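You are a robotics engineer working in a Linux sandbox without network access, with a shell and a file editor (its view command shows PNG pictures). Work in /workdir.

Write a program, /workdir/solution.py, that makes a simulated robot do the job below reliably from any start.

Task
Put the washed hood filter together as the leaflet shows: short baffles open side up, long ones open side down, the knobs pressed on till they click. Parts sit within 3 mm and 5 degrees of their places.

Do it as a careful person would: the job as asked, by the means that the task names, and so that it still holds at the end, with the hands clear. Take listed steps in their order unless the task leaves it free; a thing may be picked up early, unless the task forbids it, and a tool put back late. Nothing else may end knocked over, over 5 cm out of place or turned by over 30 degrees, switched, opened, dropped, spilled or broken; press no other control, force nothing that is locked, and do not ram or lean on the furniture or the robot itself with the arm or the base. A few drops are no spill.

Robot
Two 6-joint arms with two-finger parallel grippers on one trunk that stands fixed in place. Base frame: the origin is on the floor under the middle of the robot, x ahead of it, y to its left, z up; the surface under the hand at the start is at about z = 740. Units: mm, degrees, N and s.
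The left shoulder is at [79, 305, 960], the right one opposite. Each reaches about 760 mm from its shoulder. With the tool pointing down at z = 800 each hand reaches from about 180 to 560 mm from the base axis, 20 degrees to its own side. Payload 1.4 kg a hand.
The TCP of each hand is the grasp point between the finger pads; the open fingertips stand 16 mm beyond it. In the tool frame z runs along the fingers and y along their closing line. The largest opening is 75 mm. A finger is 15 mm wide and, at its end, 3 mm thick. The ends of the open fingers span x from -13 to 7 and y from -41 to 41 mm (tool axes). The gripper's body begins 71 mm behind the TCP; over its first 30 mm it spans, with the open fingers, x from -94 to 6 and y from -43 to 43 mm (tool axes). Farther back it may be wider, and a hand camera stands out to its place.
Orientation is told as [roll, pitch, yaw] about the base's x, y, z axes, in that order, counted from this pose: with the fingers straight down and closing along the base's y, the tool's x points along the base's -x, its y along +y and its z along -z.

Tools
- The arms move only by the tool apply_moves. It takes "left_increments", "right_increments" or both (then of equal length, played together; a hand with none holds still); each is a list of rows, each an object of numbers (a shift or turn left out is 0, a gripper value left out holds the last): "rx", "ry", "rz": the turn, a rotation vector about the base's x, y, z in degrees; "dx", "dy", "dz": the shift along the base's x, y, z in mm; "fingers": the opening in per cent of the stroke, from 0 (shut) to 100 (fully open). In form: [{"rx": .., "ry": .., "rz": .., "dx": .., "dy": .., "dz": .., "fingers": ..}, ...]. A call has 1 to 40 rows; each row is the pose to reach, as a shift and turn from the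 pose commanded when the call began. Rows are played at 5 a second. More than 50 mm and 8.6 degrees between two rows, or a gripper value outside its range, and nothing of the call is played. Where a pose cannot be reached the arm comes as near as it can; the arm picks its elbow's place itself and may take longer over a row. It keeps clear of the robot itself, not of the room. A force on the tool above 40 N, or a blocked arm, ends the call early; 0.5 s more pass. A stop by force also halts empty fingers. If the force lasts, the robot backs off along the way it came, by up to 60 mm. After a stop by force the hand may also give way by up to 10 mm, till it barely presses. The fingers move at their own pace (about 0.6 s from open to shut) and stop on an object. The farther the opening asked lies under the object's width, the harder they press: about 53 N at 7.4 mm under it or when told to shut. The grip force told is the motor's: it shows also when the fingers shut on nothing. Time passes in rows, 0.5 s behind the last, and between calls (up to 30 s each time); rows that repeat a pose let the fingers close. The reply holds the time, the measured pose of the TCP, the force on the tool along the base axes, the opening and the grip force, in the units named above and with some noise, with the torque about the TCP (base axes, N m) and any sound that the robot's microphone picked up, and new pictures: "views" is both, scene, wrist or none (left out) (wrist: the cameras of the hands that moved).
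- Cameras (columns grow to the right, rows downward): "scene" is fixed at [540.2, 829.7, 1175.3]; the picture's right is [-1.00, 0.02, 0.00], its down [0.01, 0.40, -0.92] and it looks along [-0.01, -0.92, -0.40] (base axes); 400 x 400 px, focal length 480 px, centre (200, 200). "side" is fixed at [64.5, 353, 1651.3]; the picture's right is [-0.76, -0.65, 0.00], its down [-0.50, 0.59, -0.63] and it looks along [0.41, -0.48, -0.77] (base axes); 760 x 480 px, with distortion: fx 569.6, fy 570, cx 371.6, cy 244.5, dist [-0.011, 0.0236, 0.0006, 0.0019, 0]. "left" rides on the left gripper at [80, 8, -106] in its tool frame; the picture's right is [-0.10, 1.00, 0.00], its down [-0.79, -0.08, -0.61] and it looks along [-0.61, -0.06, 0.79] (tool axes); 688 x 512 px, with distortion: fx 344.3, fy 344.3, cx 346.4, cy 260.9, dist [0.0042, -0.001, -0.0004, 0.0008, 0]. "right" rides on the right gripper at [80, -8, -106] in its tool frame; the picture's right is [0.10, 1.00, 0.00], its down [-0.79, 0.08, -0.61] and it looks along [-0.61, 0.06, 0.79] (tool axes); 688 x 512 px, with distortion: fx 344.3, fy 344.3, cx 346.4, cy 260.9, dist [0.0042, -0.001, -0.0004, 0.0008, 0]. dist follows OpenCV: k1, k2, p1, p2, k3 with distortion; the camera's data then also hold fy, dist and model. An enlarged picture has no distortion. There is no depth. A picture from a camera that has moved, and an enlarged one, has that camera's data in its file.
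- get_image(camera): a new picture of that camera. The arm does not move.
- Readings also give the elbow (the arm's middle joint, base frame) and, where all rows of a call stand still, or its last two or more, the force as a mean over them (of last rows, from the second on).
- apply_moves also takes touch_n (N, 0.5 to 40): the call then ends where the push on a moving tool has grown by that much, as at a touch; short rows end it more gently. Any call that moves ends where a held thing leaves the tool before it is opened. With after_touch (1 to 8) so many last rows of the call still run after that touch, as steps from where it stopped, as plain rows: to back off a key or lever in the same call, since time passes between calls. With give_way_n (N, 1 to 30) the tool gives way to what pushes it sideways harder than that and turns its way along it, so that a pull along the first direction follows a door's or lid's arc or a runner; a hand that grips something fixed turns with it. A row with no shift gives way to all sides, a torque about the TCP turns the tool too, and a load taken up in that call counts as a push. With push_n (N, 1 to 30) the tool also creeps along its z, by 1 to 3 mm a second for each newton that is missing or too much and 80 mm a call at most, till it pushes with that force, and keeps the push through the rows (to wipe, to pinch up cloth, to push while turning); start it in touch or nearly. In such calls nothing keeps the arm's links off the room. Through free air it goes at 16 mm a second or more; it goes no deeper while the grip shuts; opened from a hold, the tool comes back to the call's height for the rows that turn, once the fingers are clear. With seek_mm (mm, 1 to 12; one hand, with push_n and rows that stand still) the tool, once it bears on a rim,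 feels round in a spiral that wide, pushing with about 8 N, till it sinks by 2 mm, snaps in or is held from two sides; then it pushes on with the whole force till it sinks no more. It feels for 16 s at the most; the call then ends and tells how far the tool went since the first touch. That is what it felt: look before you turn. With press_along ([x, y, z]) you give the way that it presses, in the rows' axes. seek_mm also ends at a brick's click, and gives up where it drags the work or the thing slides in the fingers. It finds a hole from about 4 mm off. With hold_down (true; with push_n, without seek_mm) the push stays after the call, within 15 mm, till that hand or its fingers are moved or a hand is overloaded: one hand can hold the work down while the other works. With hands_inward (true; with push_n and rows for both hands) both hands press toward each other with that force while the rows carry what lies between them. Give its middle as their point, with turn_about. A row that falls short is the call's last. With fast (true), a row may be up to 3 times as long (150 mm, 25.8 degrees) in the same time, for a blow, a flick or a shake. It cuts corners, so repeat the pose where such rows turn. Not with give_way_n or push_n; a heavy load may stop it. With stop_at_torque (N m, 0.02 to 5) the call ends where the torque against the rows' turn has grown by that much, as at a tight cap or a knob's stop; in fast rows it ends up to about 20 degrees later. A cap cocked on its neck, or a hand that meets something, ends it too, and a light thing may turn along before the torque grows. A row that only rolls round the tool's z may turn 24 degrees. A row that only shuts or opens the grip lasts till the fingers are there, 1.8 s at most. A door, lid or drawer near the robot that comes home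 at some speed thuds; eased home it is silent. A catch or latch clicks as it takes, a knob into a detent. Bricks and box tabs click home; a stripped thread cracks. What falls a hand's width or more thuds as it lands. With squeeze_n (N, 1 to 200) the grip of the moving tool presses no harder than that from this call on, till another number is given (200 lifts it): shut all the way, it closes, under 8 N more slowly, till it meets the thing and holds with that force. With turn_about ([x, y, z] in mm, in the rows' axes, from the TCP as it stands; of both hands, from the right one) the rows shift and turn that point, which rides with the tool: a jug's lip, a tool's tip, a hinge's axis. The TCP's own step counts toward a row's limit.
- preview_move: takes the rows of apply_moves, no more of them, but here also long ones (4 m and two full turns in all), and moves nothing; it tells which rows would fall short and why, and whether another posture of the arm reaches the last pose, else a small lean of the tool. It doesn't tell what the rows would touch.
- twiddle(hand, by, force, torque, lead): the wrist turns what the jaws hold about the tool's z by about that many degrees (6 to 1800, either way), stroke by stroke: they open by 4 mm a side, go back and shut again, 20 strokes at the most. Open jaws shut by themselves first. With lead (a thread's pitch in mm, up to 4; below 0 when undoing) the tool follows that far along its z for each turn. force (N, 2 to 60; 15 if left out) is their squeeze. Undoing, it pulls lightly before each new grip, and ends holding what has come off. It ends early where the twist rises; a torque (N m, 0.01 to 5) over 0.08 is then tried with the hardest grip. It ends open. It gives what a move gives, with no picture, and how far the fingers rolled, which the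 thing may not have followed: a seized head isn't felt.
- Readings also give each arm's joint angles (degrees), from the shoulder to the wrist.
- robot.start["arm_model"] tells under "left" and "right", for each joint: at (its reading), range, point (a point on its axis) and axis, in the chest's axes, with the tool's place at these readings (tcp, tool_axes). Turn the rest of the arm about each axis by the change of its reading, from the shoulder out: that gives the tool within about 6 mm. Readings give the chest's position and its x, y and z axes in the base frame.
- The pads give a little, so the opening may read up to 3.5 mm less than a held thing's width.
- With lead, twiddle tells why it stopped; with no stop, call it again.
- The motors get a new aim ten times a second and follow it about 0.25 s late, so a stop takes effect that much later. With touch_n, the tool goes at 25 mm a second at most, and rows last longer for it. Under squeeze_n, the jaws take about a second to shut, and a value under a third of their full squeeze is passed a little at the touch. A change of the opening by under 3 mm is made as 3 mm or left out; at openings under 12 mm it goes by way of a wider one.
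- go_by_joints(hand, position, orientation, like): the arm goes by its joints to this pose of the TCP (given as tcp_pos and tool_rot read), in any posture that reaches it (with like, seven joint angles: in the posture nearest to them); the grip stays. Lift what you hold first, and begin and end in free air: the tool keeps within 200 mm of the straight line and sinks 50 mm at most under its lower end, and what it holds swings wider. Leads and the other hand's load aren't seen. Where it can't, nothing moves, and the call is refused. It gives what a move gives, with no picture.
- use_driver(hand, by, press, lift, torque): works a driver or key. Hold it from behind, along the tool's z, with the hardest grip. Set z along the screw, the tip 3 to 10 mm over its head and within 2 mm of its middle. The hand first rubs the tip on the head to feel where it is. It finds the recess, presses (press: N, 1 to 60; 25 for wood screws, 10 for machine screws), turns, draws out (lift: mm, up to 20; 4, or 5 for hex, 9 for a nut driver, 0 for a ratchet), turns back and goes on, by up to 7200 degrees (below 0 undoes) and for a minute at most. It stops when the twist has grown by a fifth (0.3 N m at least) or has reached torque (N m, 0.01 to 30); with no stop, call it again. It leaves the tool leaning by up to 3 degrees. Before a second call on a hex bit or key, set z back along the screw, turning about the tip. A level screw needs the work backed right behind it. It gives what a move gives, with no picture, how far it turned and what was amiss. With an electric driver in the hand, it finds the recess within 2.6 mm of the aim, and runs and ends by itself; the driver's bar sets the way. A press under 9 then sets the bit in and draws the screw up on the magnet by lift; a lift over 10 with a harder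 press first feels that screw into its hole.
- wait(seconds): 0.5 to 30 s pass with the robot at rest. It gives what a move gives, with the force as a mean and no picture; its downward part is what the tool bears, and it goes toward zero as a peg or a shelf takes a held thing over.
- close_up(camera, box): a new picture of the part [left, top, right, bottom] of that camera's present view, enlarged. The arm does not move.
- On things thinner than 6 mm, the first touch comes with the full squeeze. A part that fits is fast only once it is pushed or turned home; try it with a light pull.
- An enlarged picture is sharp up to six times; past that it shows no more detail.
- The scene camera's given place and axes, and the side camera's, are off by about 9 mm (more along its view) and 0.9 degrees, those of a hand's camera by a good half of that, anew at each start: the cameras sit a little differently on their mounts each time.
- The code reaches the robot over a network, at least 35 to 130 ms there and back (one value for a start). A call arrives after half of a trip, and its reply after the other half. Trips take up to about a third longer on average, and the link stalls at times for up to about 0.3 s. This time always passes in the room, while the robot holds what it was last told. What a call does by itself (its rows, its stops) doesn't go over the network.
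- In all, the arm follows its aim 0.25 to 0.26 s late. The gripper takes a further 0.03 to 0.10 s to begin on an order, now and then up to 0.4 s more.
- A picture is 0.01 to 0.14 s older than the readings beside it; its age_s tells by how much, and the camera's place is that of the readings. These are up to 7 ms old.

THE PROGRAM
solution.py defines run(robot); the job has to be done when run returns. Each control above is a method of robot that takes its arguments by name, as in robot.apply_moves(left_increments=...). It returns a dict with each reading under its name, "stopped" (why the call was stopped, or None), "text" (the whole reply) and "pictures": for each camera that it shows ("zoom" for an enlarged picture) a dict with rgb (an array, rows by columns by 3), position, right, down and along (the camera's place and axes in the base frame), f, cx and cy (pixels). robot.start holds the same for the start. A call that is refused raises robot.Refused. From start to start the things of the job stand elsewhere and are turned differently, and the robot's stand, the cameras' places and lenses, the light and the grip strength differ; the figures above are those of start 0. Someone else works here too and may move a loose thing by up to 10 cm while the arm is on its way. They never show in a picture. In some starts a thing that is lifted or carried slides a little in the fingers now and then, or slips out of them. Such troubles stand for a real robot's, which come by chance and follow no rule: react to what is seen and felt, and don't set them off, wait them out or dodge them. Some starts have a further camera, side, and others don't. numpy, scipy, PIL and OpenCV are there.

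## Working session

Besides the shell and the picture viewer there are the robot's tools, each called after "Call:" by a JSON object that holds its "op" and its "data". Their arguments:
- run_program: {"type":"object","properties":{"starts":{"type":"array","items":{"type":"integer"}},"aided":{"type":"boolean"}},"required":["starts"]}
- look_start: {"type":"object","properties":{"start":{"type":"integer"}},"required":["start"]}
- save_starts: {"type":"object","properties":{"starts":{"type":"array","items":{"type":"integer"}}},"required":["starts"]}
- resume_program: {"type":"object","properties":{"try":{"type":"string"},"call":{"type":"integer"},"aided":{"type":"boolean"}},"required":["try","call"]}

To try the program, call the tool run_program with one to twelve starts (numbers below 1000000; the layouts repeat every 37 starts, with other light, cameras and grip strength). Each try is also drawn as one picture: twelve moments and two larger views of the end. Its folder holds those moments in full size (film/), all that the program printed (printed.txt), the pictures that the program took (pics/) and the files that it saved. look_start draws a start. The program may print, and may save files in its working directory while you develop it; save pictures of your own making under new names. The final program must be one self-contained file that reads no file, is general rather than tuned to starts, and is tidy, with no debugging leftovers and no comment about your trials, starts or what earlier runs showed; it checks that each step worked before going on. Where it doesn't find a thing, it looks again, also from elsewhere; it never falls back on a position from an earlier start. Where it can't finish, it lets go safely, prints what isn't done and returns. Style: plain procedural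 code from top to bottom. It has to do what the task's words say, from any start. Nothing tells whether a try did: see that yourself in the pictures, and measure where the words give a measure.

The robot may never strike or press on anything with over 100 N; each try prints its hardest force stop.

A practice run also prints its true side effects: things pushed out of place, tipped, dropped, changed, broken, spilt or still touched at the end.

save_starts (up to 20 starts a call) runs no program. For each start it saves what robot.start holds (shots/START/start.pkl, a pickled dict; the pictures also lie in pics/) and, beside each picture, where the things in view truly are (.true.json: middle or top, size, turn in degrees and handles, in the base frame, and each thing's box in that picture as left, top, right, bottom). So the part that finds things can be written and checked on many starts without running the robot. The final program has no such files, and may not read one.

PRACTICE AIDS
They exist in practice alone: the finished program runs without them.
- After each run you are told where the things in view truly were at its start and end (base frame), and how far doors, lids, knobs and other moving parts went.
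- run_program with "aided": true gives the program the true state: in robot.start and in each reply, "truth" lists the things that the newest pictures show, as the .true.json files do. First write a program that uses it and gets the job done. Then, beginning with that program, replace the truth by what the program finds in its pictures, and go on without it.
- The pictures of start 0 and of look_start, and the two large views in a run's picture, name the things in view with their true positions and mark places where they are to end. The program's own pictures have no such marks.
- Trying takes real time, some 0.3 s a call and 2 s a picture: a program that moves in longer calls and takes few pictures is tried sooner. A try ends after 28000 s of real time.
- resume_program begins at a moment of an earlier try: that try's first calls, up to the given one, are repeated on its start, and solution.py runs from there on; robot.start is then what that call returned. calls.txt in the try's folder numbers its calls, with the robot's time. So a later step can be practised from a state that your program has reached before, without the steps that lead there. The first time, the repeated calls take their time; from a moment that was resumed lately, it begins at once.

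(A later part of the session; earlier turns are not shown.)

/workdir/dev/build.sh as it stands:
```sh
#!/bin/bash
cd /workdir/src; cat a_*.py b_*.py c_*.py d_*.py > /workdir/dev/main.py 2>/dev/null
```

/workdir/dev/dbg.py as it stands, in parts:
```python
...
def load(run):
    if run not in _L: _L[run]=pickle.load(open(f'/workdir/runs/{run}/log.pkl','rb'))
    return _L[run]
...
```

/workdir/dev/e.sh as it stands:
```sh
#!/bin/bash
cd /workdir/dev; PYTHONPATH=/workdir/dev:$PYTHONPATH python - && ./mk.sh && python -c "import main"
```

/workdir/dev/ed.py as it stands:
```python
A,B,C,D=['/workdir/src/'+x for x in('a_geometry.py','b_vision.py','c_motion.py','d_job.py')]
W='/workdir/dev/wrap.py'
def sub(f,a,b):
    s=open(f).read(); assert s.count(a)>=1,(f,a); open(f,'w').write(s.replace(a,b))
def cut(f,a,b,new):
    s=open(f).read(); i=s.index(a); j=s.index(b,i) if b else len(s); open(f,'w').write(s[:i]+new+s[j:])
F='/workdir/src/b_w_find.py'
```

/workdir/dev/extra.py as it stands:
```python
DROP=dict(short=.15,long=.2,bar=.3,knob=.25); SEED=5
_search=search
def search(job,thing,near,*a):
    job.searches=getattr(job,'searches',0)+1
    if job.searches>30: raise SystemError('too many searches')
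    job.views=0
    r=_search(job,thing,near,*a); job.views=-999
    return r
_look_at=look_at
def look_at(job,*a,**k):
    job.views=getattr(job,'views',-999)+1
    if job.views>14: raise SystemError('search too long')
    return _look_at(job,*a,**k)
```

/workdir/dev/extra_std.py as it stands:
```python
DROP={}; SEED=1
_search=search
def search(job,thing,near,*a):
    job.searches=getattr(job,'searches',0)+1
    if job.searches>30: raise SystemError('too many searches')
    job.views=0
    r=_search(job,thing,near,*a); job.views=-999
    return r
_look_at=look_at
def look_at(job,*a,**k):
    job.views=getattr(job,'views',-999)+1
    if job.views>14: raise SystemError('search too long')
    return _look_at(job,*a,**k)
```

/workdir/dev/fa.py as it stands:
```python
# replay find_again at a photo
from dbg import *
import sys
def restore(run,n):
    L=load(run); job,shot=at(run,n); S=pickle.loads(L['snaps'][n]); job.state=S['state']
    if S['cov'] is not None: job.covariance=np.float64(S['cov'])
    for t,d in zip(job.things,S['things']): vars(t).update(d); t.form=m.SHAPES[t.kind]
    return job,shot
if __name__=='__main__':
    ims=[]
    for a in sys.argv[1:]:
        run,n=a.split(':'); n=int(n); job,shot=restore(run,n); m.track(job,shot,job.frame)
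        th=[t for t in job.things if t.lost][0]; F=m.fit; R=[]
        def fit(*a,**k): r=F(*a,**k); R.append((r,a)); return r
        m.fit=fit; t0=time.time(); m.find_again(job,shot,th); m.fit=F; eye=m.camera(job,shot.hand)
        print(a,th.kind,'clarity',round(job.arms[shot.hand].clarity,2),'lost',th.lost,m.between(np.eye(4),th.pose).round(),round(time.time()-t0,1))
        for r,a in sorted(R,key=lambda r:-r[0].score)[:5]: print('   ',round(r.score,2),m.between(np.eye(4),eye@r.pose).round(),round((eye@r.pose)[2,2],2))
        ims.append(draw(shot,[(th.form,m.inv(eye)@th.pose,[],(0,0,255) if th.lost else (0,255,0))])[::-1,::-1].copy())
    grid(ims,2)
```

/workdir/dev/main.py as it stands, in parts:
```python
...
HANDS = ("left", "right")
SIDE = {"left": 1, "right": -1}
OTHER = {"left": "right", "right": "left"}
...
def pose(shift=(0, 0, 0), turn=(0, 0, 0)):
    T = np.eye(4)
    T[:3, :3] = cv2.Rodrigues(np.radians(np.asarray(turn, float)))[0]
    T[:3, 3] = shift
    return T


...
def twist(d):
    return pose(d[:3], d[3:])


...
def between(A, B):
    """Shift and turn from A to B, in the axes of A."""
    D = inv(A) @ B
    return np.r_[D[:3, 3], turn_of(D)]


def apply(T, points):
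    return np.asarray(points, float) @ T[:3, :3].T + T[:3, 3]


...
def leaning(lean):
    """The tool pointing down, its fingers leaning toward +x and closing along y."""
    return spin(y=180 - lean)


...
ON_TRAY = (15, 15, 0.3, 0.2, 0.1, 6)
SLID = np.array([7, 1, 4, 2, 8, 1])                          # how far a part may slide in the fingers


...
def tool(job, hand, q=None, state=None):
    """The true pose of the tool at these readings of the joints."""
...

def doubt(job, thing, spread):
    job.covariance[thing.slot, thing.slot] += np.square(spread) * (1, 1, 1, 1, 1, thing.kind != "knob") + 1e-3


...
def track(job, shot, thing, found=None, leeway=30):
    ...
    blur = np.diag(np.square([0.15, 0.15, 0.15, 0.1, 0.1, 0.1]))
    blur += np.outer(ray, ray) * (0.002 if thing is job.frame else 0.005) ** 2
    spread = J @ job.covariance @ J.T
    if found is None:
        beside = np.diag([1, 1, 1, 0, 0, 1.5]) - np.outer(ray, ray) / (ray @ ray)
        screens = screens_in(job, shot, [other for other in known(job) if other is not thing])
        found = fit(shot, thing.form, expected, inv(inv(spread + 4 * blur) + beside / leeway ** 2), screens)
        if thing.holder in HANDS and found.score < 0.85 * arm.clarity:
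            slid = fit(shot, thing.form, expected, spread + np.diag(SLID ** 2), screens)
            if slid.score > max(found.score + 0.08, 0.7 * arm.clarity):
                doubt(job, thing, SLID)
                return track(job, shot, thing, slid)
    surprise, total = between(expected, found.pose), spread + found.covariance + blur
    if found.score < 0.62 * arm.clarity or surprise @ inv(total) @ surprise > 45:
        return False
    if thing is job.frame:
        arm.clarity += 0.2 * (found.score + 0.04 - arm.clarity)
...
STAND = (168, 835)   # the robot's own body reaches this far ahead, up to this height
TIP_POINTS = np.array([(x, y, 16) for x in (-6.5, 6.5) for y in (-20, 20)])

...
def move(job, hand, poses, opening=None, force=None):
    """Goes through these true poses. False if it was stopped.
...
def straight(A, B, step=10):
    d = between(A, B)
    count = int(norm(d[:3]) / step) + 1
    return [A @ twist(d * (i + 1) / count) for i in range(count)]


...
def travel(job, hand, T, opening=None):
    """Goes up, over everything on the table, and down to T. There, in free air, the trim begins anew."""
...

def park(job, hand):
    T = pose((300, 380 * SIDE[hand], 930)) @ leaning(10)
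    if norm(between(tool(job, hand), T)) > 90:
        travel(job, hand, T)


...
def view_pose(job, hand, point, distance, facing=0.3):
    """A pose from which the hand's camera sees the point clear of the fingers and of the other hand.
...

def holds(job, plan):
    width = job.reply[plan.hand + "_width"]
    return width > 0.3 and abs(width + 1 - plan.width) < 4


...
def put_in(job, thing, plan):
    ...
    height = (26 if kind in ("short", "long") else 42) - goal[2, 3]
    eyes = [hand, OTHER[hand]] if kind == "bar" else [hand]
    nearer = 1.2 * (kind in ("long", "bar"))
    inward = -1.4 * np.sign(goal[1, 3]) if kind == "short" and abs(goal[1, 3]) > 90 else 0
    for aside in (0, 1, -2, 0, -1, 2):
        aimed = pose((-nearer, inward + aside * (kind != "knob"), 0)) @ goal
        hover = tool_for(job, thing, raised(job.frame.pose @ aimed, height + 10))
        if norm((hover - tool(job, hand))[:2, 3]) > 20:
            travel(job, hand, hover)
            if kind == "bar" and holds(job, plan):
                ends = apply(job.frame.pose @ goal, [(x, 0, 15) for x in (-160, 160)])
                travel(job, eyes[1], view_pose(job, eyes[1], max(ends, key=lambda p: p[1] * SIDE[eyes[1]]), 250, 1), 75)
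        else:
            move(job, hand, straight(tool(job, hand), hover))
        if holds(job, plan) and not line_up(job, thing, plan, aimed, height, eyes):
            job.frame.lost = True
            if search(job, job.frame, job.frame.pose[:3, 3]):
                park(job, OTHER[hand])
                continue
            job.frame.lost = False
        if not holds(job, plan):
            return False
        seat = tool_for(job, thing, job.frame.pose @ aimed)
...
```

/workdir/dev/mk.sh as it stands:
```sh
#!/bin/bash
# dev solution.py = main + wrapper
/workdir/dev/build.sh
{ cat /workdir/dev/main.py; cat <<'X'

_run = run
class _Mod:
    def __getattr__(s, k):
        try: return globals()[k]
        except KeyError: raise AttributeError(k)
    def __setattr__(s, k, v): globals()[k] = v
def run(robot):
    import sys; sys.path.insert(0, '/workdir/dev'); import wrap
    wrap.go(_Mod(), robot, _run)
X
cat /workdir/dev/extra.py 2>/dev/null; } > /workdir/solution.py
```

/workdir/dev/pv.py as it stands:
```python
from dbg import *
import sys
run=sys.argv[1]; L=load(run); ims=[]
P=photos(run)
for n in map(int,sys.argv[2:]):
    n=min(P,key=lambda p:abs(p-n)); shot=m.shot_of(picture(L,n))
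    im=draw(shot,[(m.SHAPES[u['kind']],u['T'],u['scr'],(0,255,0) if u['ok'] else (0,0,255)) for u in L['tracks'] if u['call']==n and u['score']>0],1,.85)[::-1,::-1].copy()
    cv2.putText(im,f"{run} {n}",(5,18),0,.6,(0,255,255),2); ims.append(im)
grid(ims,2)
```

```bash
cd /workdir; cp dev/extra_std.py dev/extra.py; dev/e.sh <<'X'
from ed import *
sub(D,'''    return width > 0.3 and abs(width + 1 - plan.width) < 4
''','''    return max(0.3, plan.width - 5) < width < 1.04 * plan.width + 0.4
''')
sub(D,'''def holds(job, plan):
''','''def holds(job, plan):
    """Whether the fingers have the part between them, and nothing besides."""
''')
sub(B,'''SLID = np.array([7, 1, 4, 2, 8, 1])                          # how far a part may slide in the fingers
''','''SLID = (6, 0.7, 5, 1.5, 9, 1.5)                              # how far a part may slide in the fingers
''')
sub(B,'''def doubt(job, thing, spread):
    job.covariance[thing.slot, thing.slot] += np.square(spread) * (1, 1, 1, 1, 1, thing.kind != "knob") + 1e-3
''','''def scatter(thing, spread):
    """The covariance of a thing's pose for a spread along its own axes or, if it is held, along the tool's."""
    steps = np.diag(np.array(spread, float))
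    if thing.holder in HANDS:
        steps = np.array([100 * between(thing.pose, twist(step / 100) @ thing.pose) for step in steps])
    steps[:, 5] *= thing.kind != "knob"
    return steps.T @ steps + 1e-3 * np.eye(6)


def doubt(job, thing, spread):
    job.covariance[np.ix_(thing.slot, thing.slot)] += scatter(thing, spread)
''')
sub(B,"spread + np.diag(SLID ** 2), screens)","spread + scatter(thing, SLID), screens)")
sub(D,'''            travel(job, hand, hover)
            if kind == "bar" and holds(job, plan):
                ends = apply(job.frame.pose @ goal, [(x, 0, 15) for x in (-160, 160)])
                travel(job, eyes[1], view_pose(job, eyes[1], max(ends, key=lambda p: p[1] * SIDE[eyes[1]]), 250, 1), 75)
        else:
            move(job, hand, straight(tool(job, hand), hover))
''','''            travel(job, hand, hover)
        else:
            move(job, hand, straight(tool(job, hand), hover))
        if kind == "bar" and holds(job, plan) and parked(job, OTHER[hand]):
            end = max(apply(job.frame.pose @ goal, [(-160, 0, 15), (160, 0, 15)]), key=lambda p: -p[1] * SIDE[hand])
            travel(job, OTHER[hand], view_pose(job, OTHER[hand], end, 250, 1), 75)
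''')
sub(C,'''def park(job, hand):
    T = pose((300, 380 * SIDE[hand], 930)) @ leaning(10)
    if norm(between(tool(job, hand), T)) > 90:
        travel(job, hand, T)
''','''def parked(job, hand):
    return norm(between(tool(job, hand), PARKING[hand])) < 90


def park(job, hand):
    if not parked(job, hand):
        travel(job, hand, PARKING[hand])
''')
sub(C,'''TIP_POINTS = np''','''PARKING = {hand: pose((300, 380 * SIDE[hand], 930)) @ leaning(10) for hand in HANDS}
TIP_POINTS = np''')
X
grep -n "doubt(\|suppose(" src/*.py | cut -c1-170
```

```text
src/b_vision.py:285:def suppose(job, thing, T, spread, holder=None):
src/b_vision.py:289:    doubt(job, thing, spread)
src/b_vision.py:301:def doubt(job, thing, spread):
src/b_vision.py:376:                doubt(job, thing, SLID)
src/b_vision.py:409:            suppose(job, frame, T, (40, 40, 0.3, 0.2, 0.1, 8) if frame.pose is None else (40, 40, 2, 1, 1, 8))
src/b_vision.py:430:            suppose(job, new, T, ON_TRAY)
src/b_w_find.py:183:                suppose(job, thing, checked.pose, (4, 4, 3, 4, 2.5, 2))
src/d_job.py:89:        doubt(job, thing, (2, 2, 0.3, 0.3, 0.3, 0.5))
src/d_job.py:122:    suppose(job, thing, inv(plan.hold @ twist(missed)), (3, 1, 2.5, 1.5, 3, 1.2), plan.hand)
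src/d_job.py:138:            doubt(job, job.frame, (4, 4, 0, 0, 0, 1.5))
src/d_job.py:140:            doubt(job, thing, SLID)
src/d_job.py:147:            doubt(job, thing, (0.3, 0, 0.3, 0, 0.3, 0))
src/d_job.py:236:        doubt(job, thing, (1, 0.3, 1, 1, 2, 0.5))
src/d_job.py:237:        doubt(job, job.frame, (1, 1, 0, 0, 0, 0.3))
src/d_job.py:242:    suppose(job, thing, T, (1.5, 1.5, 1.5, 2, 1.2, 0.7), "frame")
src/d_job.py:243:    doubt(job, job.frame, (1, 1, 0, 0, 0, 0.3))
src/d_job.py:260:        suppose(job, thing, goal, (3, 3, 1, 1, 1, 2))
src/d_job.py:312:            suppose(job, thing, inv(job.frame.pose) @ where(job, thing), (1, 1, 1, 1, 1, 0.5), "frame")
```

```bash
cd /workdir; sed -i "s/^CASES='/CASES='025_start52_260 025_start54_338 /" dev/extra_resume.py; cat dev/extra_std.py dev/extra_resume.py > dev/extra.py; dev/mk.sh
```

```text
(no output)
```

Call:
{"op": "resume_program", "data": {"try": "025_start52", "call": 262, "aided": true}}

```text
start 52: the program ran to its end; ended at 977 s after 117 calls; force stops 0; side effects: none; picture: runs/029_start52/film.png
truly, at the start (base frame, mm): filter frame middle [524.0, 114.0, 763.0], turned -88.0 degrees; short baffle middle [335.0, 435.0, 750.0], turned 5.0 degrees; short baffle middle [397.0, 443.0, 750.0], turned 3.0 degrees; short baffle middle [461.0, 443.0, 750.0], turned 5.0 degrees; short baffle middle [523.0, 451.0, 750.0], turned 3.0 degrees; short baffle middle [586.0, 452.0, 750.0], turned 5.0 degrees; long baffle middle [387.0, -265.0, 750.0], turned 9.0 degrees; long baffle middle [448.0, -250.0, 750.0], turned 11.0 degrees; long baffle middle [511.0, -242.0, 750.0], turned 9.0 degrees; long baffle middle [572.0, -227.0, 750.0], turned 11.0 degrees; clamp bar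 middle [297.0, 115.0, 762.0], turned -90.0 degrees; clamp bar middle [345.0, 115.0, 762.0], turned -90.0 degrees; black snap knob middle [310.0, -194.0, 754.0], turned -80.0 degrees; black snap knob middle [320.0, -247.0, 754.0], turned -80.0 degrees; black snap knob middle [329.0, -301.0, 754.0], turned -80.0 degrees; black snap knob middle [339.0, -354.0, 754.0], turned -80.0 degrees
truly, at the end (base frame, mm): filter frame middle [524.0, 114.0, 763.0], turned -88.0 degrees; short baffle middle [527.0, 10.0, 754.0], turned -88.0 degrees; short baffle middle [527.0, 62.0, 754.0], turned -88.0 degrees; short baffle middle [525.0, 113.0, 754.0], turned -88.0 degrees; short baffle middle [523.0, 165.0, 754.0], turned -88.0 degrees; short baffle middle [521.0, 217.0, 754.0], turned 92.0 degrees; long baffle middle [521.0, 191.0, 760.0], turned 92.0 degrees; long baffle middle [524.0, 139.0, 760.0], turned 92.0 degrees; long baffle middle [524.0, 87.0, 760.0], turned 92.0 degrees; long baffle middle [526.0, 36.0, 760.0], turned 92.0 degrees; clamp bar middle [613.0, 116.0, 785.0], turned -88.0 degrees; clamp bar middle [345.0, 115.0, 762.0], turned -90.0 degrees; black snap knob middle [310.0, -194.0, 754.0], turned -80.0 degrees; black snap knob middle [320.0, -247.0, 754.0], turned -80.0 degrees; black snap knob middle [329.0, -300.0, 754.0], turned -80.0 degrees; black snap knob middle [339.0, -354.0, 754.0], turned -80.0 degrees
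025_start52_260 0.3
filled True
res + calls 117 real 883 in calls 569 cpu 302
```

Call:
{"op": "resume_program", "data": {"try": "025_start54", "call": 341, "aided": true}}

```text
start 54: the program ran to its end; ended at 938 s after 74 calls; force stops 0; side effects: none; picture: runs/030_start54/film.png
truly, at the start (base frame, mm): filter frame middle [526.0, 146.0, 763.0], turned -89.0 degrees; short baffle middle [335.0, 474.0, 750.0], turned 10.0 degrees; short baffle middle [396.0, 487.0, 750.0], turned 8.0 degrees; short baffle middle [459.0, 493.0, 750.0], turned 10.0 degrees; short baffle middle [521.0, 507.0, 750.0], turned 8.0 degrees; short baffle middle [584.0, 512.0, 750.0], turned 10.0 degrees; long baffle middle [410.0, -203.0, 750.0], turned -3.0 degrees; long baffle middle [473.0, -201.0, 750.0], turned -1.0 degrees; long baffle middle [536.0, -206.0, 750.0], turned -3.0 degrees; long baffle middle [599.0, -204.0, 750.0], turned -1.0 degrees; clamp bar middle [294.0, 144.0, 762.0], turned -92.0 degrees; clamp bar middle [342.0, 142.0, 762.0], turned -92.0 degrees; black snap knob middle [349.0, -118.0, 754.0], turned -92.0 degrees; black snap knob middle [348.0, -172.0, 754.0], turned -92.0 degrees; black snap knob middle [347.0, -226.0, 754.0], turned -92.0 degrees; black snap knob middle [345.0, -280.0, 754.0], turned -92.0 degrees
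truly, at the end (base frame, mm): filter frame middle [526.0, 146.0, 763.0], turned -89.0 degrees; short baffle middle [527.0, 42.0, 754.0], turned -89.0 degrees; short baffle middle [528.0, 94.0, 754.0], turned -89.0 degrees; short baffle middle [527.0, 146.0, 754.0], turned -89.0 degrees; short baffle middle [526.0, 198.0, 754.0], turned -89.0 degrees; short baffle middle [524.0, 250.0, 754.0], turned -89.0 degrees; long baffle middle [525.0, 224.0, 760.0], turned 91.0 degrees; long baffle middle [527.0, 172.0, 760.0], turned 91.0 degrees; long baffle middle [527.0, 121.0, 760.0], turned -89.0 degrees; long baffle middle [527.0, 68.0, 760.0], turned -89.0 degrees; clamp bar middle [615.0, 148.0, 785.0], turned -89.0 degrees; clamp bar middle [437.0, 145.0, 785.0], turned -89.0 degrees; black snap knob middle [349.0, -118.0, 754.0], turned -92.0 degrees; black snap knob middle [348.0, -172.0, 754.0], turned -92.0 degrees; black snap knob middle [347.0, -226.0, 754.0], turned -92.0 degrees; black snap knob middle [345.0, -280.0, 754.0], turned -92.0 degrees
025_start54_338 0.3
filled True
res + calls 74 real 369 in calls 240 cpu 128
```

```bash
cd /workdir/runs; for r in 029_start52 030_start54; do echo == $r; grep -vE "settle|force|TRIM|frame0" $r/trace.txt | cut -c1-150; done
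```

```text
== 029_start52
   0  SEARCH bar11 near [417.4  67.6 822.3]
   4   FOUND True [363.4  83.4 762.1  82.3 -87.7 -53.3]
   4 FILL bar [88.7  0.  22.7] t=545
   4  pick left bar11 at [363.4  83.4 762.1] up=-0.39 g=[-3.6 13.1 -0.8] z=[ 2.6 -9.3  2.5] price 9.3
   6      #3 l bar11 ok 0.57 [ -8.7  16.4  -4.8 -12.4  -0.2  -4.9]
   8      #5 l bar11 ok 0.56 [-2.5 -0.2 -1.1  0.1 -0.2 -1.2]
  11   picked True w=5.1
  11  put_by bar11 to [451.9 449.7 751.3]
  13      #7 l bar11* NO 0.31 [-2.6  4.4  0.1 -2.3  0.5  2. ]
  15    lowered False [ 2.9 -2.1 20.7] F=[2.3, 3.3, 0.0]
  17   put [-57.3 344.8   8.   45.    0.8   3.6] lost=True holder=None
  17  SEARCH bar11 near [451.9 449.7 751.3]
  21   FOUND True [ 459.   433.   773.8    4.8 -144.7  -94.8]
  21  pick left bar11 at [459.  433.  773.8] up=-0.39 g=[ 3.6 13.5  2.8] z=[-2.6 -9.7 -0. ] price 7.2
  23      #11 l bar11 ok 0.57 [ 4.5  4.7  4.2 -4.9 -0.6  1.3]
  26      #13 l bar11 ok 0.53 [-1.7 -3.7  1.  -0.9 -0.1 -1.6]
  31   picked False w=19.9
  31  SEARCH bar11 near [455.8 436.2 773.7]
  35   FOUND True [ 460.   430.7  773.1    4.8 -144.2  -95.4]
  35  pick left bar11 at [460.  430.7 773.1] up=-0.39 g=[ 3.6 13.1 -0.8] z=[-2.6 -9.3  2.5] price 9.0
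  37      #17 l bar11 ok 0.53 [ 0.1 -1.2  1.3  1.4 -0.3 -0.5]
  39      #19 l bar11 ok 0.50 [ 0.5 -1.7  1.6  0.1 -0.  -0.1]
  43   picked False w=19.9
  43  SEARCH bar11 near [458.8 431.3 770.4]
  47   FOUND True [ 460.5  430.4  772.4    5.  -143.9  -96.1]
  47  pick left bar11 at [460.5 430.4 772.4] up=-0.38 g=[-0.  14.   2.8] z=[ -0. -10.  -0.] price 8.7
  49      #23 l bar11 ok 0.58 [-4.3  7.7  4.4 -6.  -0.9 -5. ]
  51      #25 l bar11 ok 0.60 [-0.8 -1.6  0.3  0.3  0.1 -2.7]
  56   picked False w=19.9
  56  SEARCH bar11 near [464.2 436.3 775.3]
  60   FOUND True [ 460.7  429.6  770.3    5.6 -144.3  -96.8]
  60  pick left bar11 at [460.7 429.6 770.3] up=-0.38 g=[ 0.  13.5 -0.9] z=[-0.  -9.7  2.6] price 8.9
  62      #29 l bar11 ok 0.56 [-1.8  0.2  0.7  0.3  0.5  1.5]
  65      #31 l bar11 ok 0.51 [-0.5 -1.3  1.1  0.1 -0.4 -1. ]
  71   picked False w=19.9
  71  SEARCH bar11 near [462.4 430.8 769.3]
  75   FOUND True [ 458.2  429.3  772.5    5.1 -144.1  -95.7]
  75  pick left bar11 at [458.2 429.3 772.5] up=-0.38 g=[ 3.6 13.1  6.3] z=[-2.6 -9.3 -2.5] price 9.2
  77      #35 l bar11 ok 0.62 [-10.5 -13.5   5.9   2.2  -1.3  -2.8]
  81      #37 l bar11 ok 0.55 [-4.3 -6.1 -0.9  0.7  0.2 -1.6]
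  85   picked True w=5.5
  85  put_by bar11 to [453.6 429.5 751.3]
  87      #39 l bar11* ok 0.55 [ 2.  -1.1 -0.5 -0.2 -0.2  0.9]
  88    lowered True [-0.1  0.4 -0.9] F=[-0.4, -0.9, -0.7]
  90   put [-55.9 327.8   7.7 -45.   -2.    3.2] lost=True holder=None
  90  SEARCH bar11 near [453.6 429.5 751.3]
  94   FOUND True [447.1 424.4 745.7   9.8  -3.2   4. ]
  94  pick left bar11 at [447.1 424.4 745.7] up=0.98 g=[-1.2 -3.2 39.6] z=[ 1.7  4.6 -8.7] price 0.8
  96      #43 l bar11 ok 0.60 [ 4.5 -1.3  0.9 -7.7  3.   0.1]
  99      #45 l bar11 ok 0.63 [-0.3  1.2 -0.8 -0.4  0.3  0.2]
 102   picked True w=5.1
 102  put_in bar11 to [88.7  0.  22.7]
 106      #48 l bar11* ok 0.58 [ 1.6  0.6 -0.8 -0.6  1.   0.8]
 106      #49 r bar11* ok 0.63 [ 0.4  5.5 -3.3  0.6 -0.2  0.2]
 110      #52 l bar11* ok 0.57 [-1.  -0.6  1.1 -0.2  0.6  0.1]
 110      #53 r bar11* ok 0.62 [-0.3  2.4 -2.6  0.8  0.1  0.3]
 110    lined True [ 0.2 -0.7 -1.  -0.9  0.1 -0. ] sd [0.4 0.2 0.5 0.2 0.2 0.1]
 113    lowered True [ 1.  -2.2  2.6] F=[7.0, -2.1, -2.8]
 116      #55 r bar11 ok 0.65 [ 2.2  0.5  1.3  4.6 -0.5 -0.6]
 117   put [ 89.8  -0.9  23.4   2.9  -3.5 -90.2] lost=False holder=frame
== 030_start54
   0  SEARCH bar10 near [439.  151.4 795.9]
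   4   FOUND True [416.3 148.4 766.3 -13.8  12.9 -88. ]
   4 FILL bar [-88.7   0.   22.7] t=744
   4  pick left bar10 at [416.3 148.4 766.3] up=0.96 g=[-1.2 -3.2 39.6] z=[ 1.7  4.6 -8.7] price 0.7
   6      #3 l bar10 ok 0.61 [-0.4  1.6  0.9 -2.3  0.3  0.1]
  10      #5 l bar10 ok 0.59 [-0.8  0.  -0.1 -0.2 -0.2  0. ]
  15   picked False w=19.9
  15  SEARCH bar10 near [418.  149.6 766.4]
  19   FOUND True [ 417.7  147.6  773.3  117.2 -114.4  -21.8]
  19  pick left bar10 at [417.7 147.6 773.3] up=-0.93 g=[-3.6 13.1 -0.7] z=[ 2.6 -9.3  2.5] price 11.2
  21      #9 l bar10 ok 0.68 [-0.4 -1.1 -1.1  0.6 -0.4 -0.2]
  24      #11 l bar10 ok 0.67 [ 2.  -1.4  0.5 -0.1  0.1  0.3]
  27   picked True w=5.5
  27  put_by bar10 to [304.1 149.8 751.5]
  29      #13 l bar10* ok 0.64 [ 3.  -4.1 -0.   1.1  0.5 -1.8]
  30    lowered True [ 1.4 -0.3 -0.7] F=[-7.8, 1.9, 1.7]
  32   put [-224.3    0.3    6.6   35.   -36.8  -87.3] lost=True holder=None
  32  SEARCH bar10 near [304.1 149.8 751.5]
  36   FOUND True [304.9 156.5 744.3   0.7  -1.2 -89.5]
  36  pick left bar10 at [304.9 156.5 744.3] up=1.00 g=[-1.2  0.  40.4] z=[ 1.7 -0.  -9.8] price 0.5
  38      #17 l bar10 ok 0.72 [-0.9  0.3  0.7 -0.9  0.1  0.2]
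  40      #19 l bar10 ok 0.69 [-1.3 -0.1  0.4 -0.4 -0.1  0.1]
  42   picked True w=5.1
  42  put_in bar10 to [-88.7   0.   22.7]
  46      #22 l bar10* ok 0.63 [ 0.2  1.1 -0.6  2.5  1.1  0.4]
  46      #23 r bar10* ok 0.60 [ 2.8  1.8  0.4  0.8 -0.6 -0.1]
  50      #26 l bar10* ok 0.61 [-0.3 -0.  -0.1  0.2  0.4  0. ]
  50      #27 r bar10* ok 0.63 [ 0.3  1.  -0.4  0.7 -0.3 -0.1]
  54      #30 l bar10* ok 0.62 [-0.5 -0.   0.2  0.1  0.4 -0.1]
  54      #31 r bar10* ok 0.63 [ 0.9 -0.1 -0.   0.7 -0.2 -0.1]
  54    lined True [-0.8 -0.2  1.9  0.1  0.2  0.1] sd [0.4 0.1 0.4 0.1 0.2 0.1]
  62    lowered False [-1.   1.3  8.2] F=[-3.9, 2.0, -1.7]
  65      #34 l bar10* ok 0.64 [ 2.5  0.4 -1.9  1.2 -2.2 -0.3]
  65      #35 r bar10* ok 0.64 [ 1.3  1.1  0.3  0.8 -1.5  0.1]
  69      #38 l bar10* ok 0.64 [-0.4  0.2 -0.4  0.2  0.1  0.1]
  69      #39 r bar10* ok 0.62 [ 0.5  0.4  0.5  0.6 -0.5  0. ]
  69    lined True [-0.2 -0.6  3.   0.1 -0.3  0.1] sd [0.3 0.1 0.4 0.2 0.2 0.1]
  70    lowered True [ 1.6 -0.4  0.9] F=[0.8, 0.5, 0.9]
  73      #41 r bar10 ok 0.67 [-1.8  1.7 -0.9  4.   0.   0.1]
  74   put [-88.    0.3  22.6   2.7  -2.9 -90. ] lost=False holder=frame
```

```bash
cd /workdir/dev; python3 - <<'X'
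from dbg import *
L=load('029_start52')
for n in (2,4,6,8,13,19,21,23,26,37,49,62,77,81,87):
    r=L['calls'][n][2]; print(n,[(t['centre'],t['yaw'],t['tilt'],t['foot_top_z']) for t in r.get('truth',[]) if t['name']=='clamp bar' and t['tilt']>5],[(m.apply(u['world'],(0,0,18)).round(),u['world'][2,:3].round(2)) for u in L['tracks'] if u['call']==n and u['kind']=='bar'])
X
python3 pv.py 029_start52 6 8 13 23 26 81
```

```text
2 [([381.0, 86.0, 759.0], -89.0, 87, [744.0, 774.0])] []
4 [([381.0, 86.0, 759.0], -89.0, 87, [744.0, 774.0])] []
6 [([381.0, 86.0, 759.0], -89.0, 87, [744.0, 774.0])] [(array([345.,  88., 769.]), array([ 0.03,  0.98, -0.2 ]))]
8 [([381.0, 86.0, 759.0], -89.0, 87, [744.0, 774.0])] [(array([346.,  89., 767.]), array([ 0.01,  0.98, -0.2 ]))]
13 [([468.0, 461.0, 756.0], 6.0, 129, [736.0, 776.0])] [(array([453., 439., 785.]), array([0.  , 0.72, 0.69]))]
19 [([469.0, 457.0, 750.0], 8.0, 103, [737.0, 763.0])] []
21 [([469.0, 457.0, 750.0], 8.0, 103, [737.0, 763.0])] []
23 [([469.0, 457.0, 750.0], 8.0, 103, [737.0, 763.0])] [(array([453., 454., 771.]), array([ 0.08,  0.94, -0.32]))]
26 [([469.0, 457.0, 750.0], 8.0, 103, [737.0, 763.0])] [(array([454., 453., 768.]), array([ 0.07,  0.95, -0.32]))]
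37 [([469.0, 457.0, 750.0], 8.0, 103, [737.0, 763.0])] [(array([457., 447., 764.]), array([ 0.06,  0.91, -0.41]))]
49 [([469.0, 457.0, 750.0], 8.0, 103, [737.0, 763.0])] [(array([462., 454., 772.]), array([ 0.02,  0.96, -0.28]))]
62 [([469.0, 457.0, 750.0], 8.0, 103, [737.0, 763.0])] [(array([460., 447., 763.]), array([ 0.08,  0.92, -0.38]))]
77 [([469.0, 457.0, 750.0], 8.0, 103, [737.0, 763.0])] [(array([464., 447., 751.]), array([ 0.02,  0.91, -0.42]))]
81 [([469.0, 457.0, 750.0], 8.0, 103, [737.0, 763.0])] [(array([467., 445., 746.]), array([ 0.  ,  0.9 , -0.43]))]
87 [([450.0, 448.0, 768.0], 6.0, 43, [744.0, 792.0])] [(array([443., 438., 766.]), array([-0.03, -0.7 ,  0.71]))]
```

View /workdir/dev/m.png

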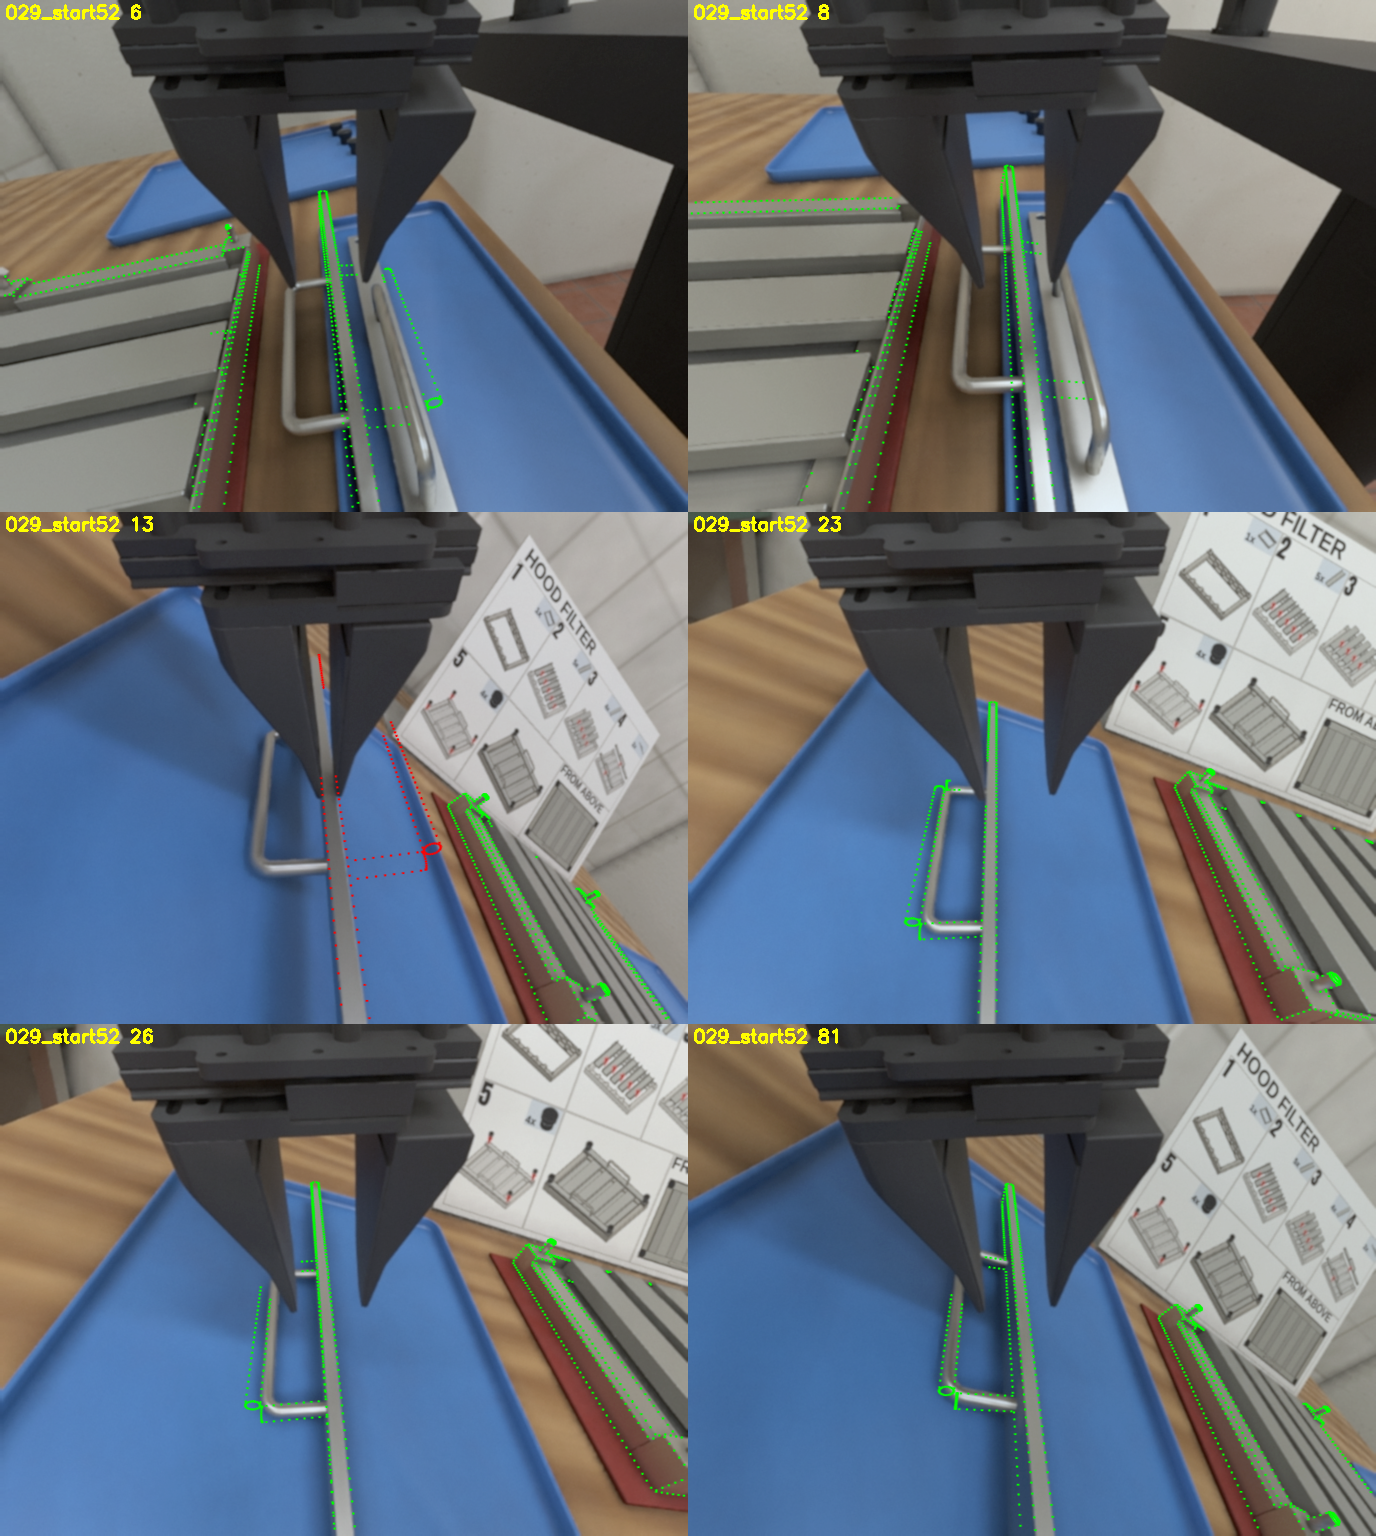

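```bash
cd /workdir/dev; cat q2.py; cat ls1.py | head -60; cat ds.py
```

```text
# planner on the found poses of the drop cases (cached)
import os; os.environ['OMP_NUM_THREADS']='1'
from ev import *
def prep(p):
    f=f'cases/{p}.pkl'; job,shot,th,tr=case(f); c=f'/tmp/pose_{p}.npy'
    if not os.path.exists(c): np.save(c,[x for x in m.candidates(job,shot,th) if err(x.pose,th,tr)[1]][0].pose)
    m.suppose(job,th,np.load(c),(1,1,1,1,1,1))
    free=[P for P in m.PLACES[th.kind] if not any(t.place is not None and np.allclose(t.place,P) for t in job.things)]
    return job,th,free[0],tr
def one(p):
    job,th,place,tr=prep(p); start=th.pose; R=m.reaches; seen=[]
    def r(job,hand,thing,T,o,s): x=R(job,hand,thing,T,o,s); seen.append((hand[0],'pick' if s==m.FREE_GAP[thing.kind] else 'drop',round(min(a[0] for a in x),1))); return x
    m.reaches=r; t0=time.time(); pl=m.next_step(job,th,place); m.reaches=R
    d={}
    for h,k,v in seen: d[h+k]=min(d.get(h+k,np.inf),v)
    H=start@pl.grasp
    return p,th.kind,tr['centre'],tr['tilt'],round(np.degrees(np.arccos(start[2,2]))),pl.hand,round(pl.price,1),"w",getattr(pl,"width",None),'z',H[:3,2].round(1),(pl.pull if pl.goal is None else (pl.goal[:3,3].round(),round(np.degrees(np.arccos(min(1,pl.goal[2,2])))))),round(time.time()-t0)
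ODD='013_start0_670 013_start14_169 013_start5_167 017_start12_366 017_start14_195 017_start14_328 017_start19_449 017_start6_216 017_start6_233 017_start4_171'.split()
if __name__=='__main__':
    import multiprocessing as mp
    with mp.Pool(2) as P:
        for r in P.imap(one,sys.argv[1:] or ODD): print(*r,flush=True)
import pickle,glob,os
from dbg import *
for f in sorted(glob.glob('cases/*.pkl')):
    c=pickle.load(open(f,'rb')); th=c['job'].things[c['i']]; tr=c['truth']
    for t in c['job'].things: t.form=m.SHAPES[t.kind]
    if c['why']=='drop' or (tr and tr['tilt']>3):
        onf=tr and m.covers(c['job'],c['job'].frame,np.array(tr['centre']))
        print(os.path.basename(f)[:-4],c['why'],th.kind,tr and (tr['centre'].astype(int).tolist(),tr['yaw'],tr['tilt']),'FRAME' if onf else '')
# build the data set of search pictures: ds.py RUNPREFIX..
from dbg import *
from fa import restore
import glob,re,os,sys,copy,dbg
N={'frame':'filter frame','short':'short baffle','long':'long baffle','bar':'clamp bar','knob':'black snap knob'}
os.makedirs('cases',exist_ok=True)
for f in sorted(sum([glob.glob(f'../runs/{p}*/trace.txt') for p in sys.argv[1:]],[])):
    run=f.split('/')[2]; T=open(f).read().splitlines()
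    if not any('SEARCH' in l and 'frame' not in l for l in T): continue
    L=load(run); a=None; prev='moved'
    for l in T+['9999 FOUND']:
        if 'STOP' in l and ('left' in l): prev='drop'
        if ' SEARCH' in l[:14]: a=(int(l[:4]),l.split()[2])
        if 'FOUND' in l and a:
            b=int(l[:4])
            for n in [n for n in photos(run) if a[0]<n<=b][:4] if not a[1].startswith('frame') else []:
                job,shot=restore(run,n); i=int(re.sub(r'\D','',a[1])); th=job.things[i]
                if th.pose is None: continue
                for t in job.things:
                    for k,v in dict(match=np.inf,fast=False).items(): vars(t).setdefault(k,v)
                others=[m.middle(m.where(job,t),t) for t in m.known(job) if t.kind==th.kind]
                tr=[t for t in L['calls'][n][2].get('truth',[]) if t['name']==N[th.kind] and all(m.norm(o-t['centre'])>9 for o in others)]
                tr=min(tr,key=lambda t:m.norm(th.pose[:3,3]-t['centre']),default=None)
                j=copy.copy(job); j.things=[m.Record(**{k:v for k,v in vars(t).items() if k!='form'}) for t in job.things]; j.frame=j.things[0]; j.reply={k:v for k,v in job.reply.items() if k!='pictures'}
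                ft=[t for c in L['calls'][:n+1] for t in c[2].get('truth',[]) if t['name']==N['frame']][-1:]
                if tr and ft:
                    F=job.frame.pose; a0=(m.heading(F)-ft[0]['yaw']-90+90)%180-90; R=m.spin(z=a0); c=m.apply(R,np.subtract(tr['centre'],ft[0]['centre']))+F[:3,3]+(0,0,19); tr=dict(tr,centre=c.round(),yaw=round(tr['yaw']+a0))
                pickle.dump(dict(job=j,pic=L['calls'][n][2]['pictures'],hand=shot.hand,i=i,truth=tr,why=prev),open(f'cases/{run}_{n}.pkl','wb'))
                print(run,n,prev,a[1],tr and (tr['centre'],tr['yaw'],tr['tilt']))
            a=None; prev='moved'
    dbg._L.clear()
```

```bash
cd /workdir/dev; cat ev.py; cat ev6.py | head -50; python3 ds.py 025 029 030 | grep bar; ls cases | wc -l
```

```text
# evaluate find_again on the cases: ev.py [pattern..]
import os; os.environ['OMP_NUM_THREADS']='1'; os.environ['OPENBLAS_NUM_THREADS']='1'
from dbg import *
import glob,sys
cv2.setNumThreads(1)
def case(f):
    c=pickle.load(open(f,'rb')); job=c['job']
    for t in job.things: t.form=m.SHAPES[t.kind]; t.refuted=[]
    for a in job.arms.values(): a.misses=[]
    p=dict(list(c['pic'].values())[0]); p['rgb']=cv2.imdecode(p['rgb'],1); shot=m.shot_of(p); shot.hand=c['hand']
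    if not job.frame.lost: m.track(job,shot,job.frame)
    return job,shot,job.things[c['i']],c['truth']
def err(T,th,tr):
    if tr is None: return 'notruth',False
    d=m.middle(T,th)-tr['centre']; tilt=np.degrees(np.arccos(np.clip(T[2,2],-1,1)))
    y=tr['yaw']+(0 if th.kind=='bar' else 90); dy=0 if th.kind=='knob' or tr['tilt']>30 and tr['tilt']<150 else (m.heading(T)-y+90)%180-90
    return f"d={d.round()} yaw {dy:.0f} tilt {tilt:.0f}/{tr['tilt']}", m.norm(d)<20 and abs(dy)<8 and abs(tilt-tr['tilt'])<25
def one(f):
    job,shot,th,tr=case(f); t0=time.time(); m.find_again(job,shot,th); eye=m.camera(job,shot.hand)
    e,ok=err(th.pose,th,tr); st='miss' if th.lost else 'ok' if ok else 'WRONG'
    im=draw(shot,[] if th.lost else [(th.form,m.inv(eye)@th.pose,[],(0,255,0) if ok else (0,0,255))],1,.9)
    if tr: cv2.circle(im,tuple(int(v) for v in m.pixels(shot,m.apply(m.inv(eye),[tr['centre']]))[0]),5,(255,0,255),1)
    im=im[::-1,::-1].copy(); n=os.path.basename(f)[:-4]; cv2.putText(im,n+' '+st,(5,18),0,.6,(0,255,255),2)
    return n,th.kind,st,e if not th.lost else '',round(time.time()-t0),getattr(shot,'note',''),im
if __name__=='__main__':
    import multiprocessing as mp
    fs=sorted(sum([glob.glob(f'cases/{p}.pkl') for p in sys.argv[1:] or ['*']],[]))
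    with mp.Pool(2) as P: R=P.map(one,fs,1)
    for r in R:
        if r[2]!='ok' or len(R)<13: print(*r[:6])
    print({s:sum(r[2]==s for r in R) for s in('ok','miss','WRONG')},'mean s',np.mean([r[4] for r in R]))
    pickle.dump(R,open('ev.pkl','wb'))
    bad=[r[6] for r in R if r[2]!='ok' or len(R)<7]
    if bad: grid([b[130:] if len(bad)>6 else b for b in bad[:12]],3 if len(bad)>4 else 2)
from ev import *
ims=[]; looks=[]
for f in('017_start12_366','017_start12_369'):
    job,shot,th,tr=case(f'cases/{f}.pkl'); looks.append((shot,m.candidates(job,shot,th)))
for f in looks[0][1][:6]:
  for r,shot in((f,looks[0][0]),(m.try_pose(job,looks[1][0],th,f.pose,4*f.covariance+np.diag(np.square([2.5,2.5,2.5,1,.7,.7]))),looks[1][0])):
    im=draw(shot,[(th.form,m.inv(shot.eye)@r.pose,shot.screens,(0,255,0))],4,1); u=m.pixels(shot,m.apply(m.inv(shot.eye),[m.middle(r.pose,th)]))[0]
    c=cv2.getRectSubPix(im,(260,260),tuple(map(float,4*u)))[::-1,::-1].copy(); cv2.putText(c,f"{r.merit:.2f} c{m.contact(job,th,r.pose):.1f}",(3,16),0,.6,(0,255,255),2); ims.append(c)
grid(ims,6)
169Traceback (most recent call last):
  File "/workdir/dev/ds.py", line 10, in <module>
    L=load(run); a=None; prev='moved'
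  File "/workdir/dev/dbg.py", line 15, in load
    if run not in _L: _L[run]=pickle.load(open(f'/workdir/runs/{run}/log.pkl','rb'))
                                          ~~~~^^^^^^^^^^^^^^^^^^^^^^^^^^^^^^^^^^^^^
FileNotFoundError: [Errno 2] No such file or directory: '/workdir/runs/025_start39/log.pkl'
```

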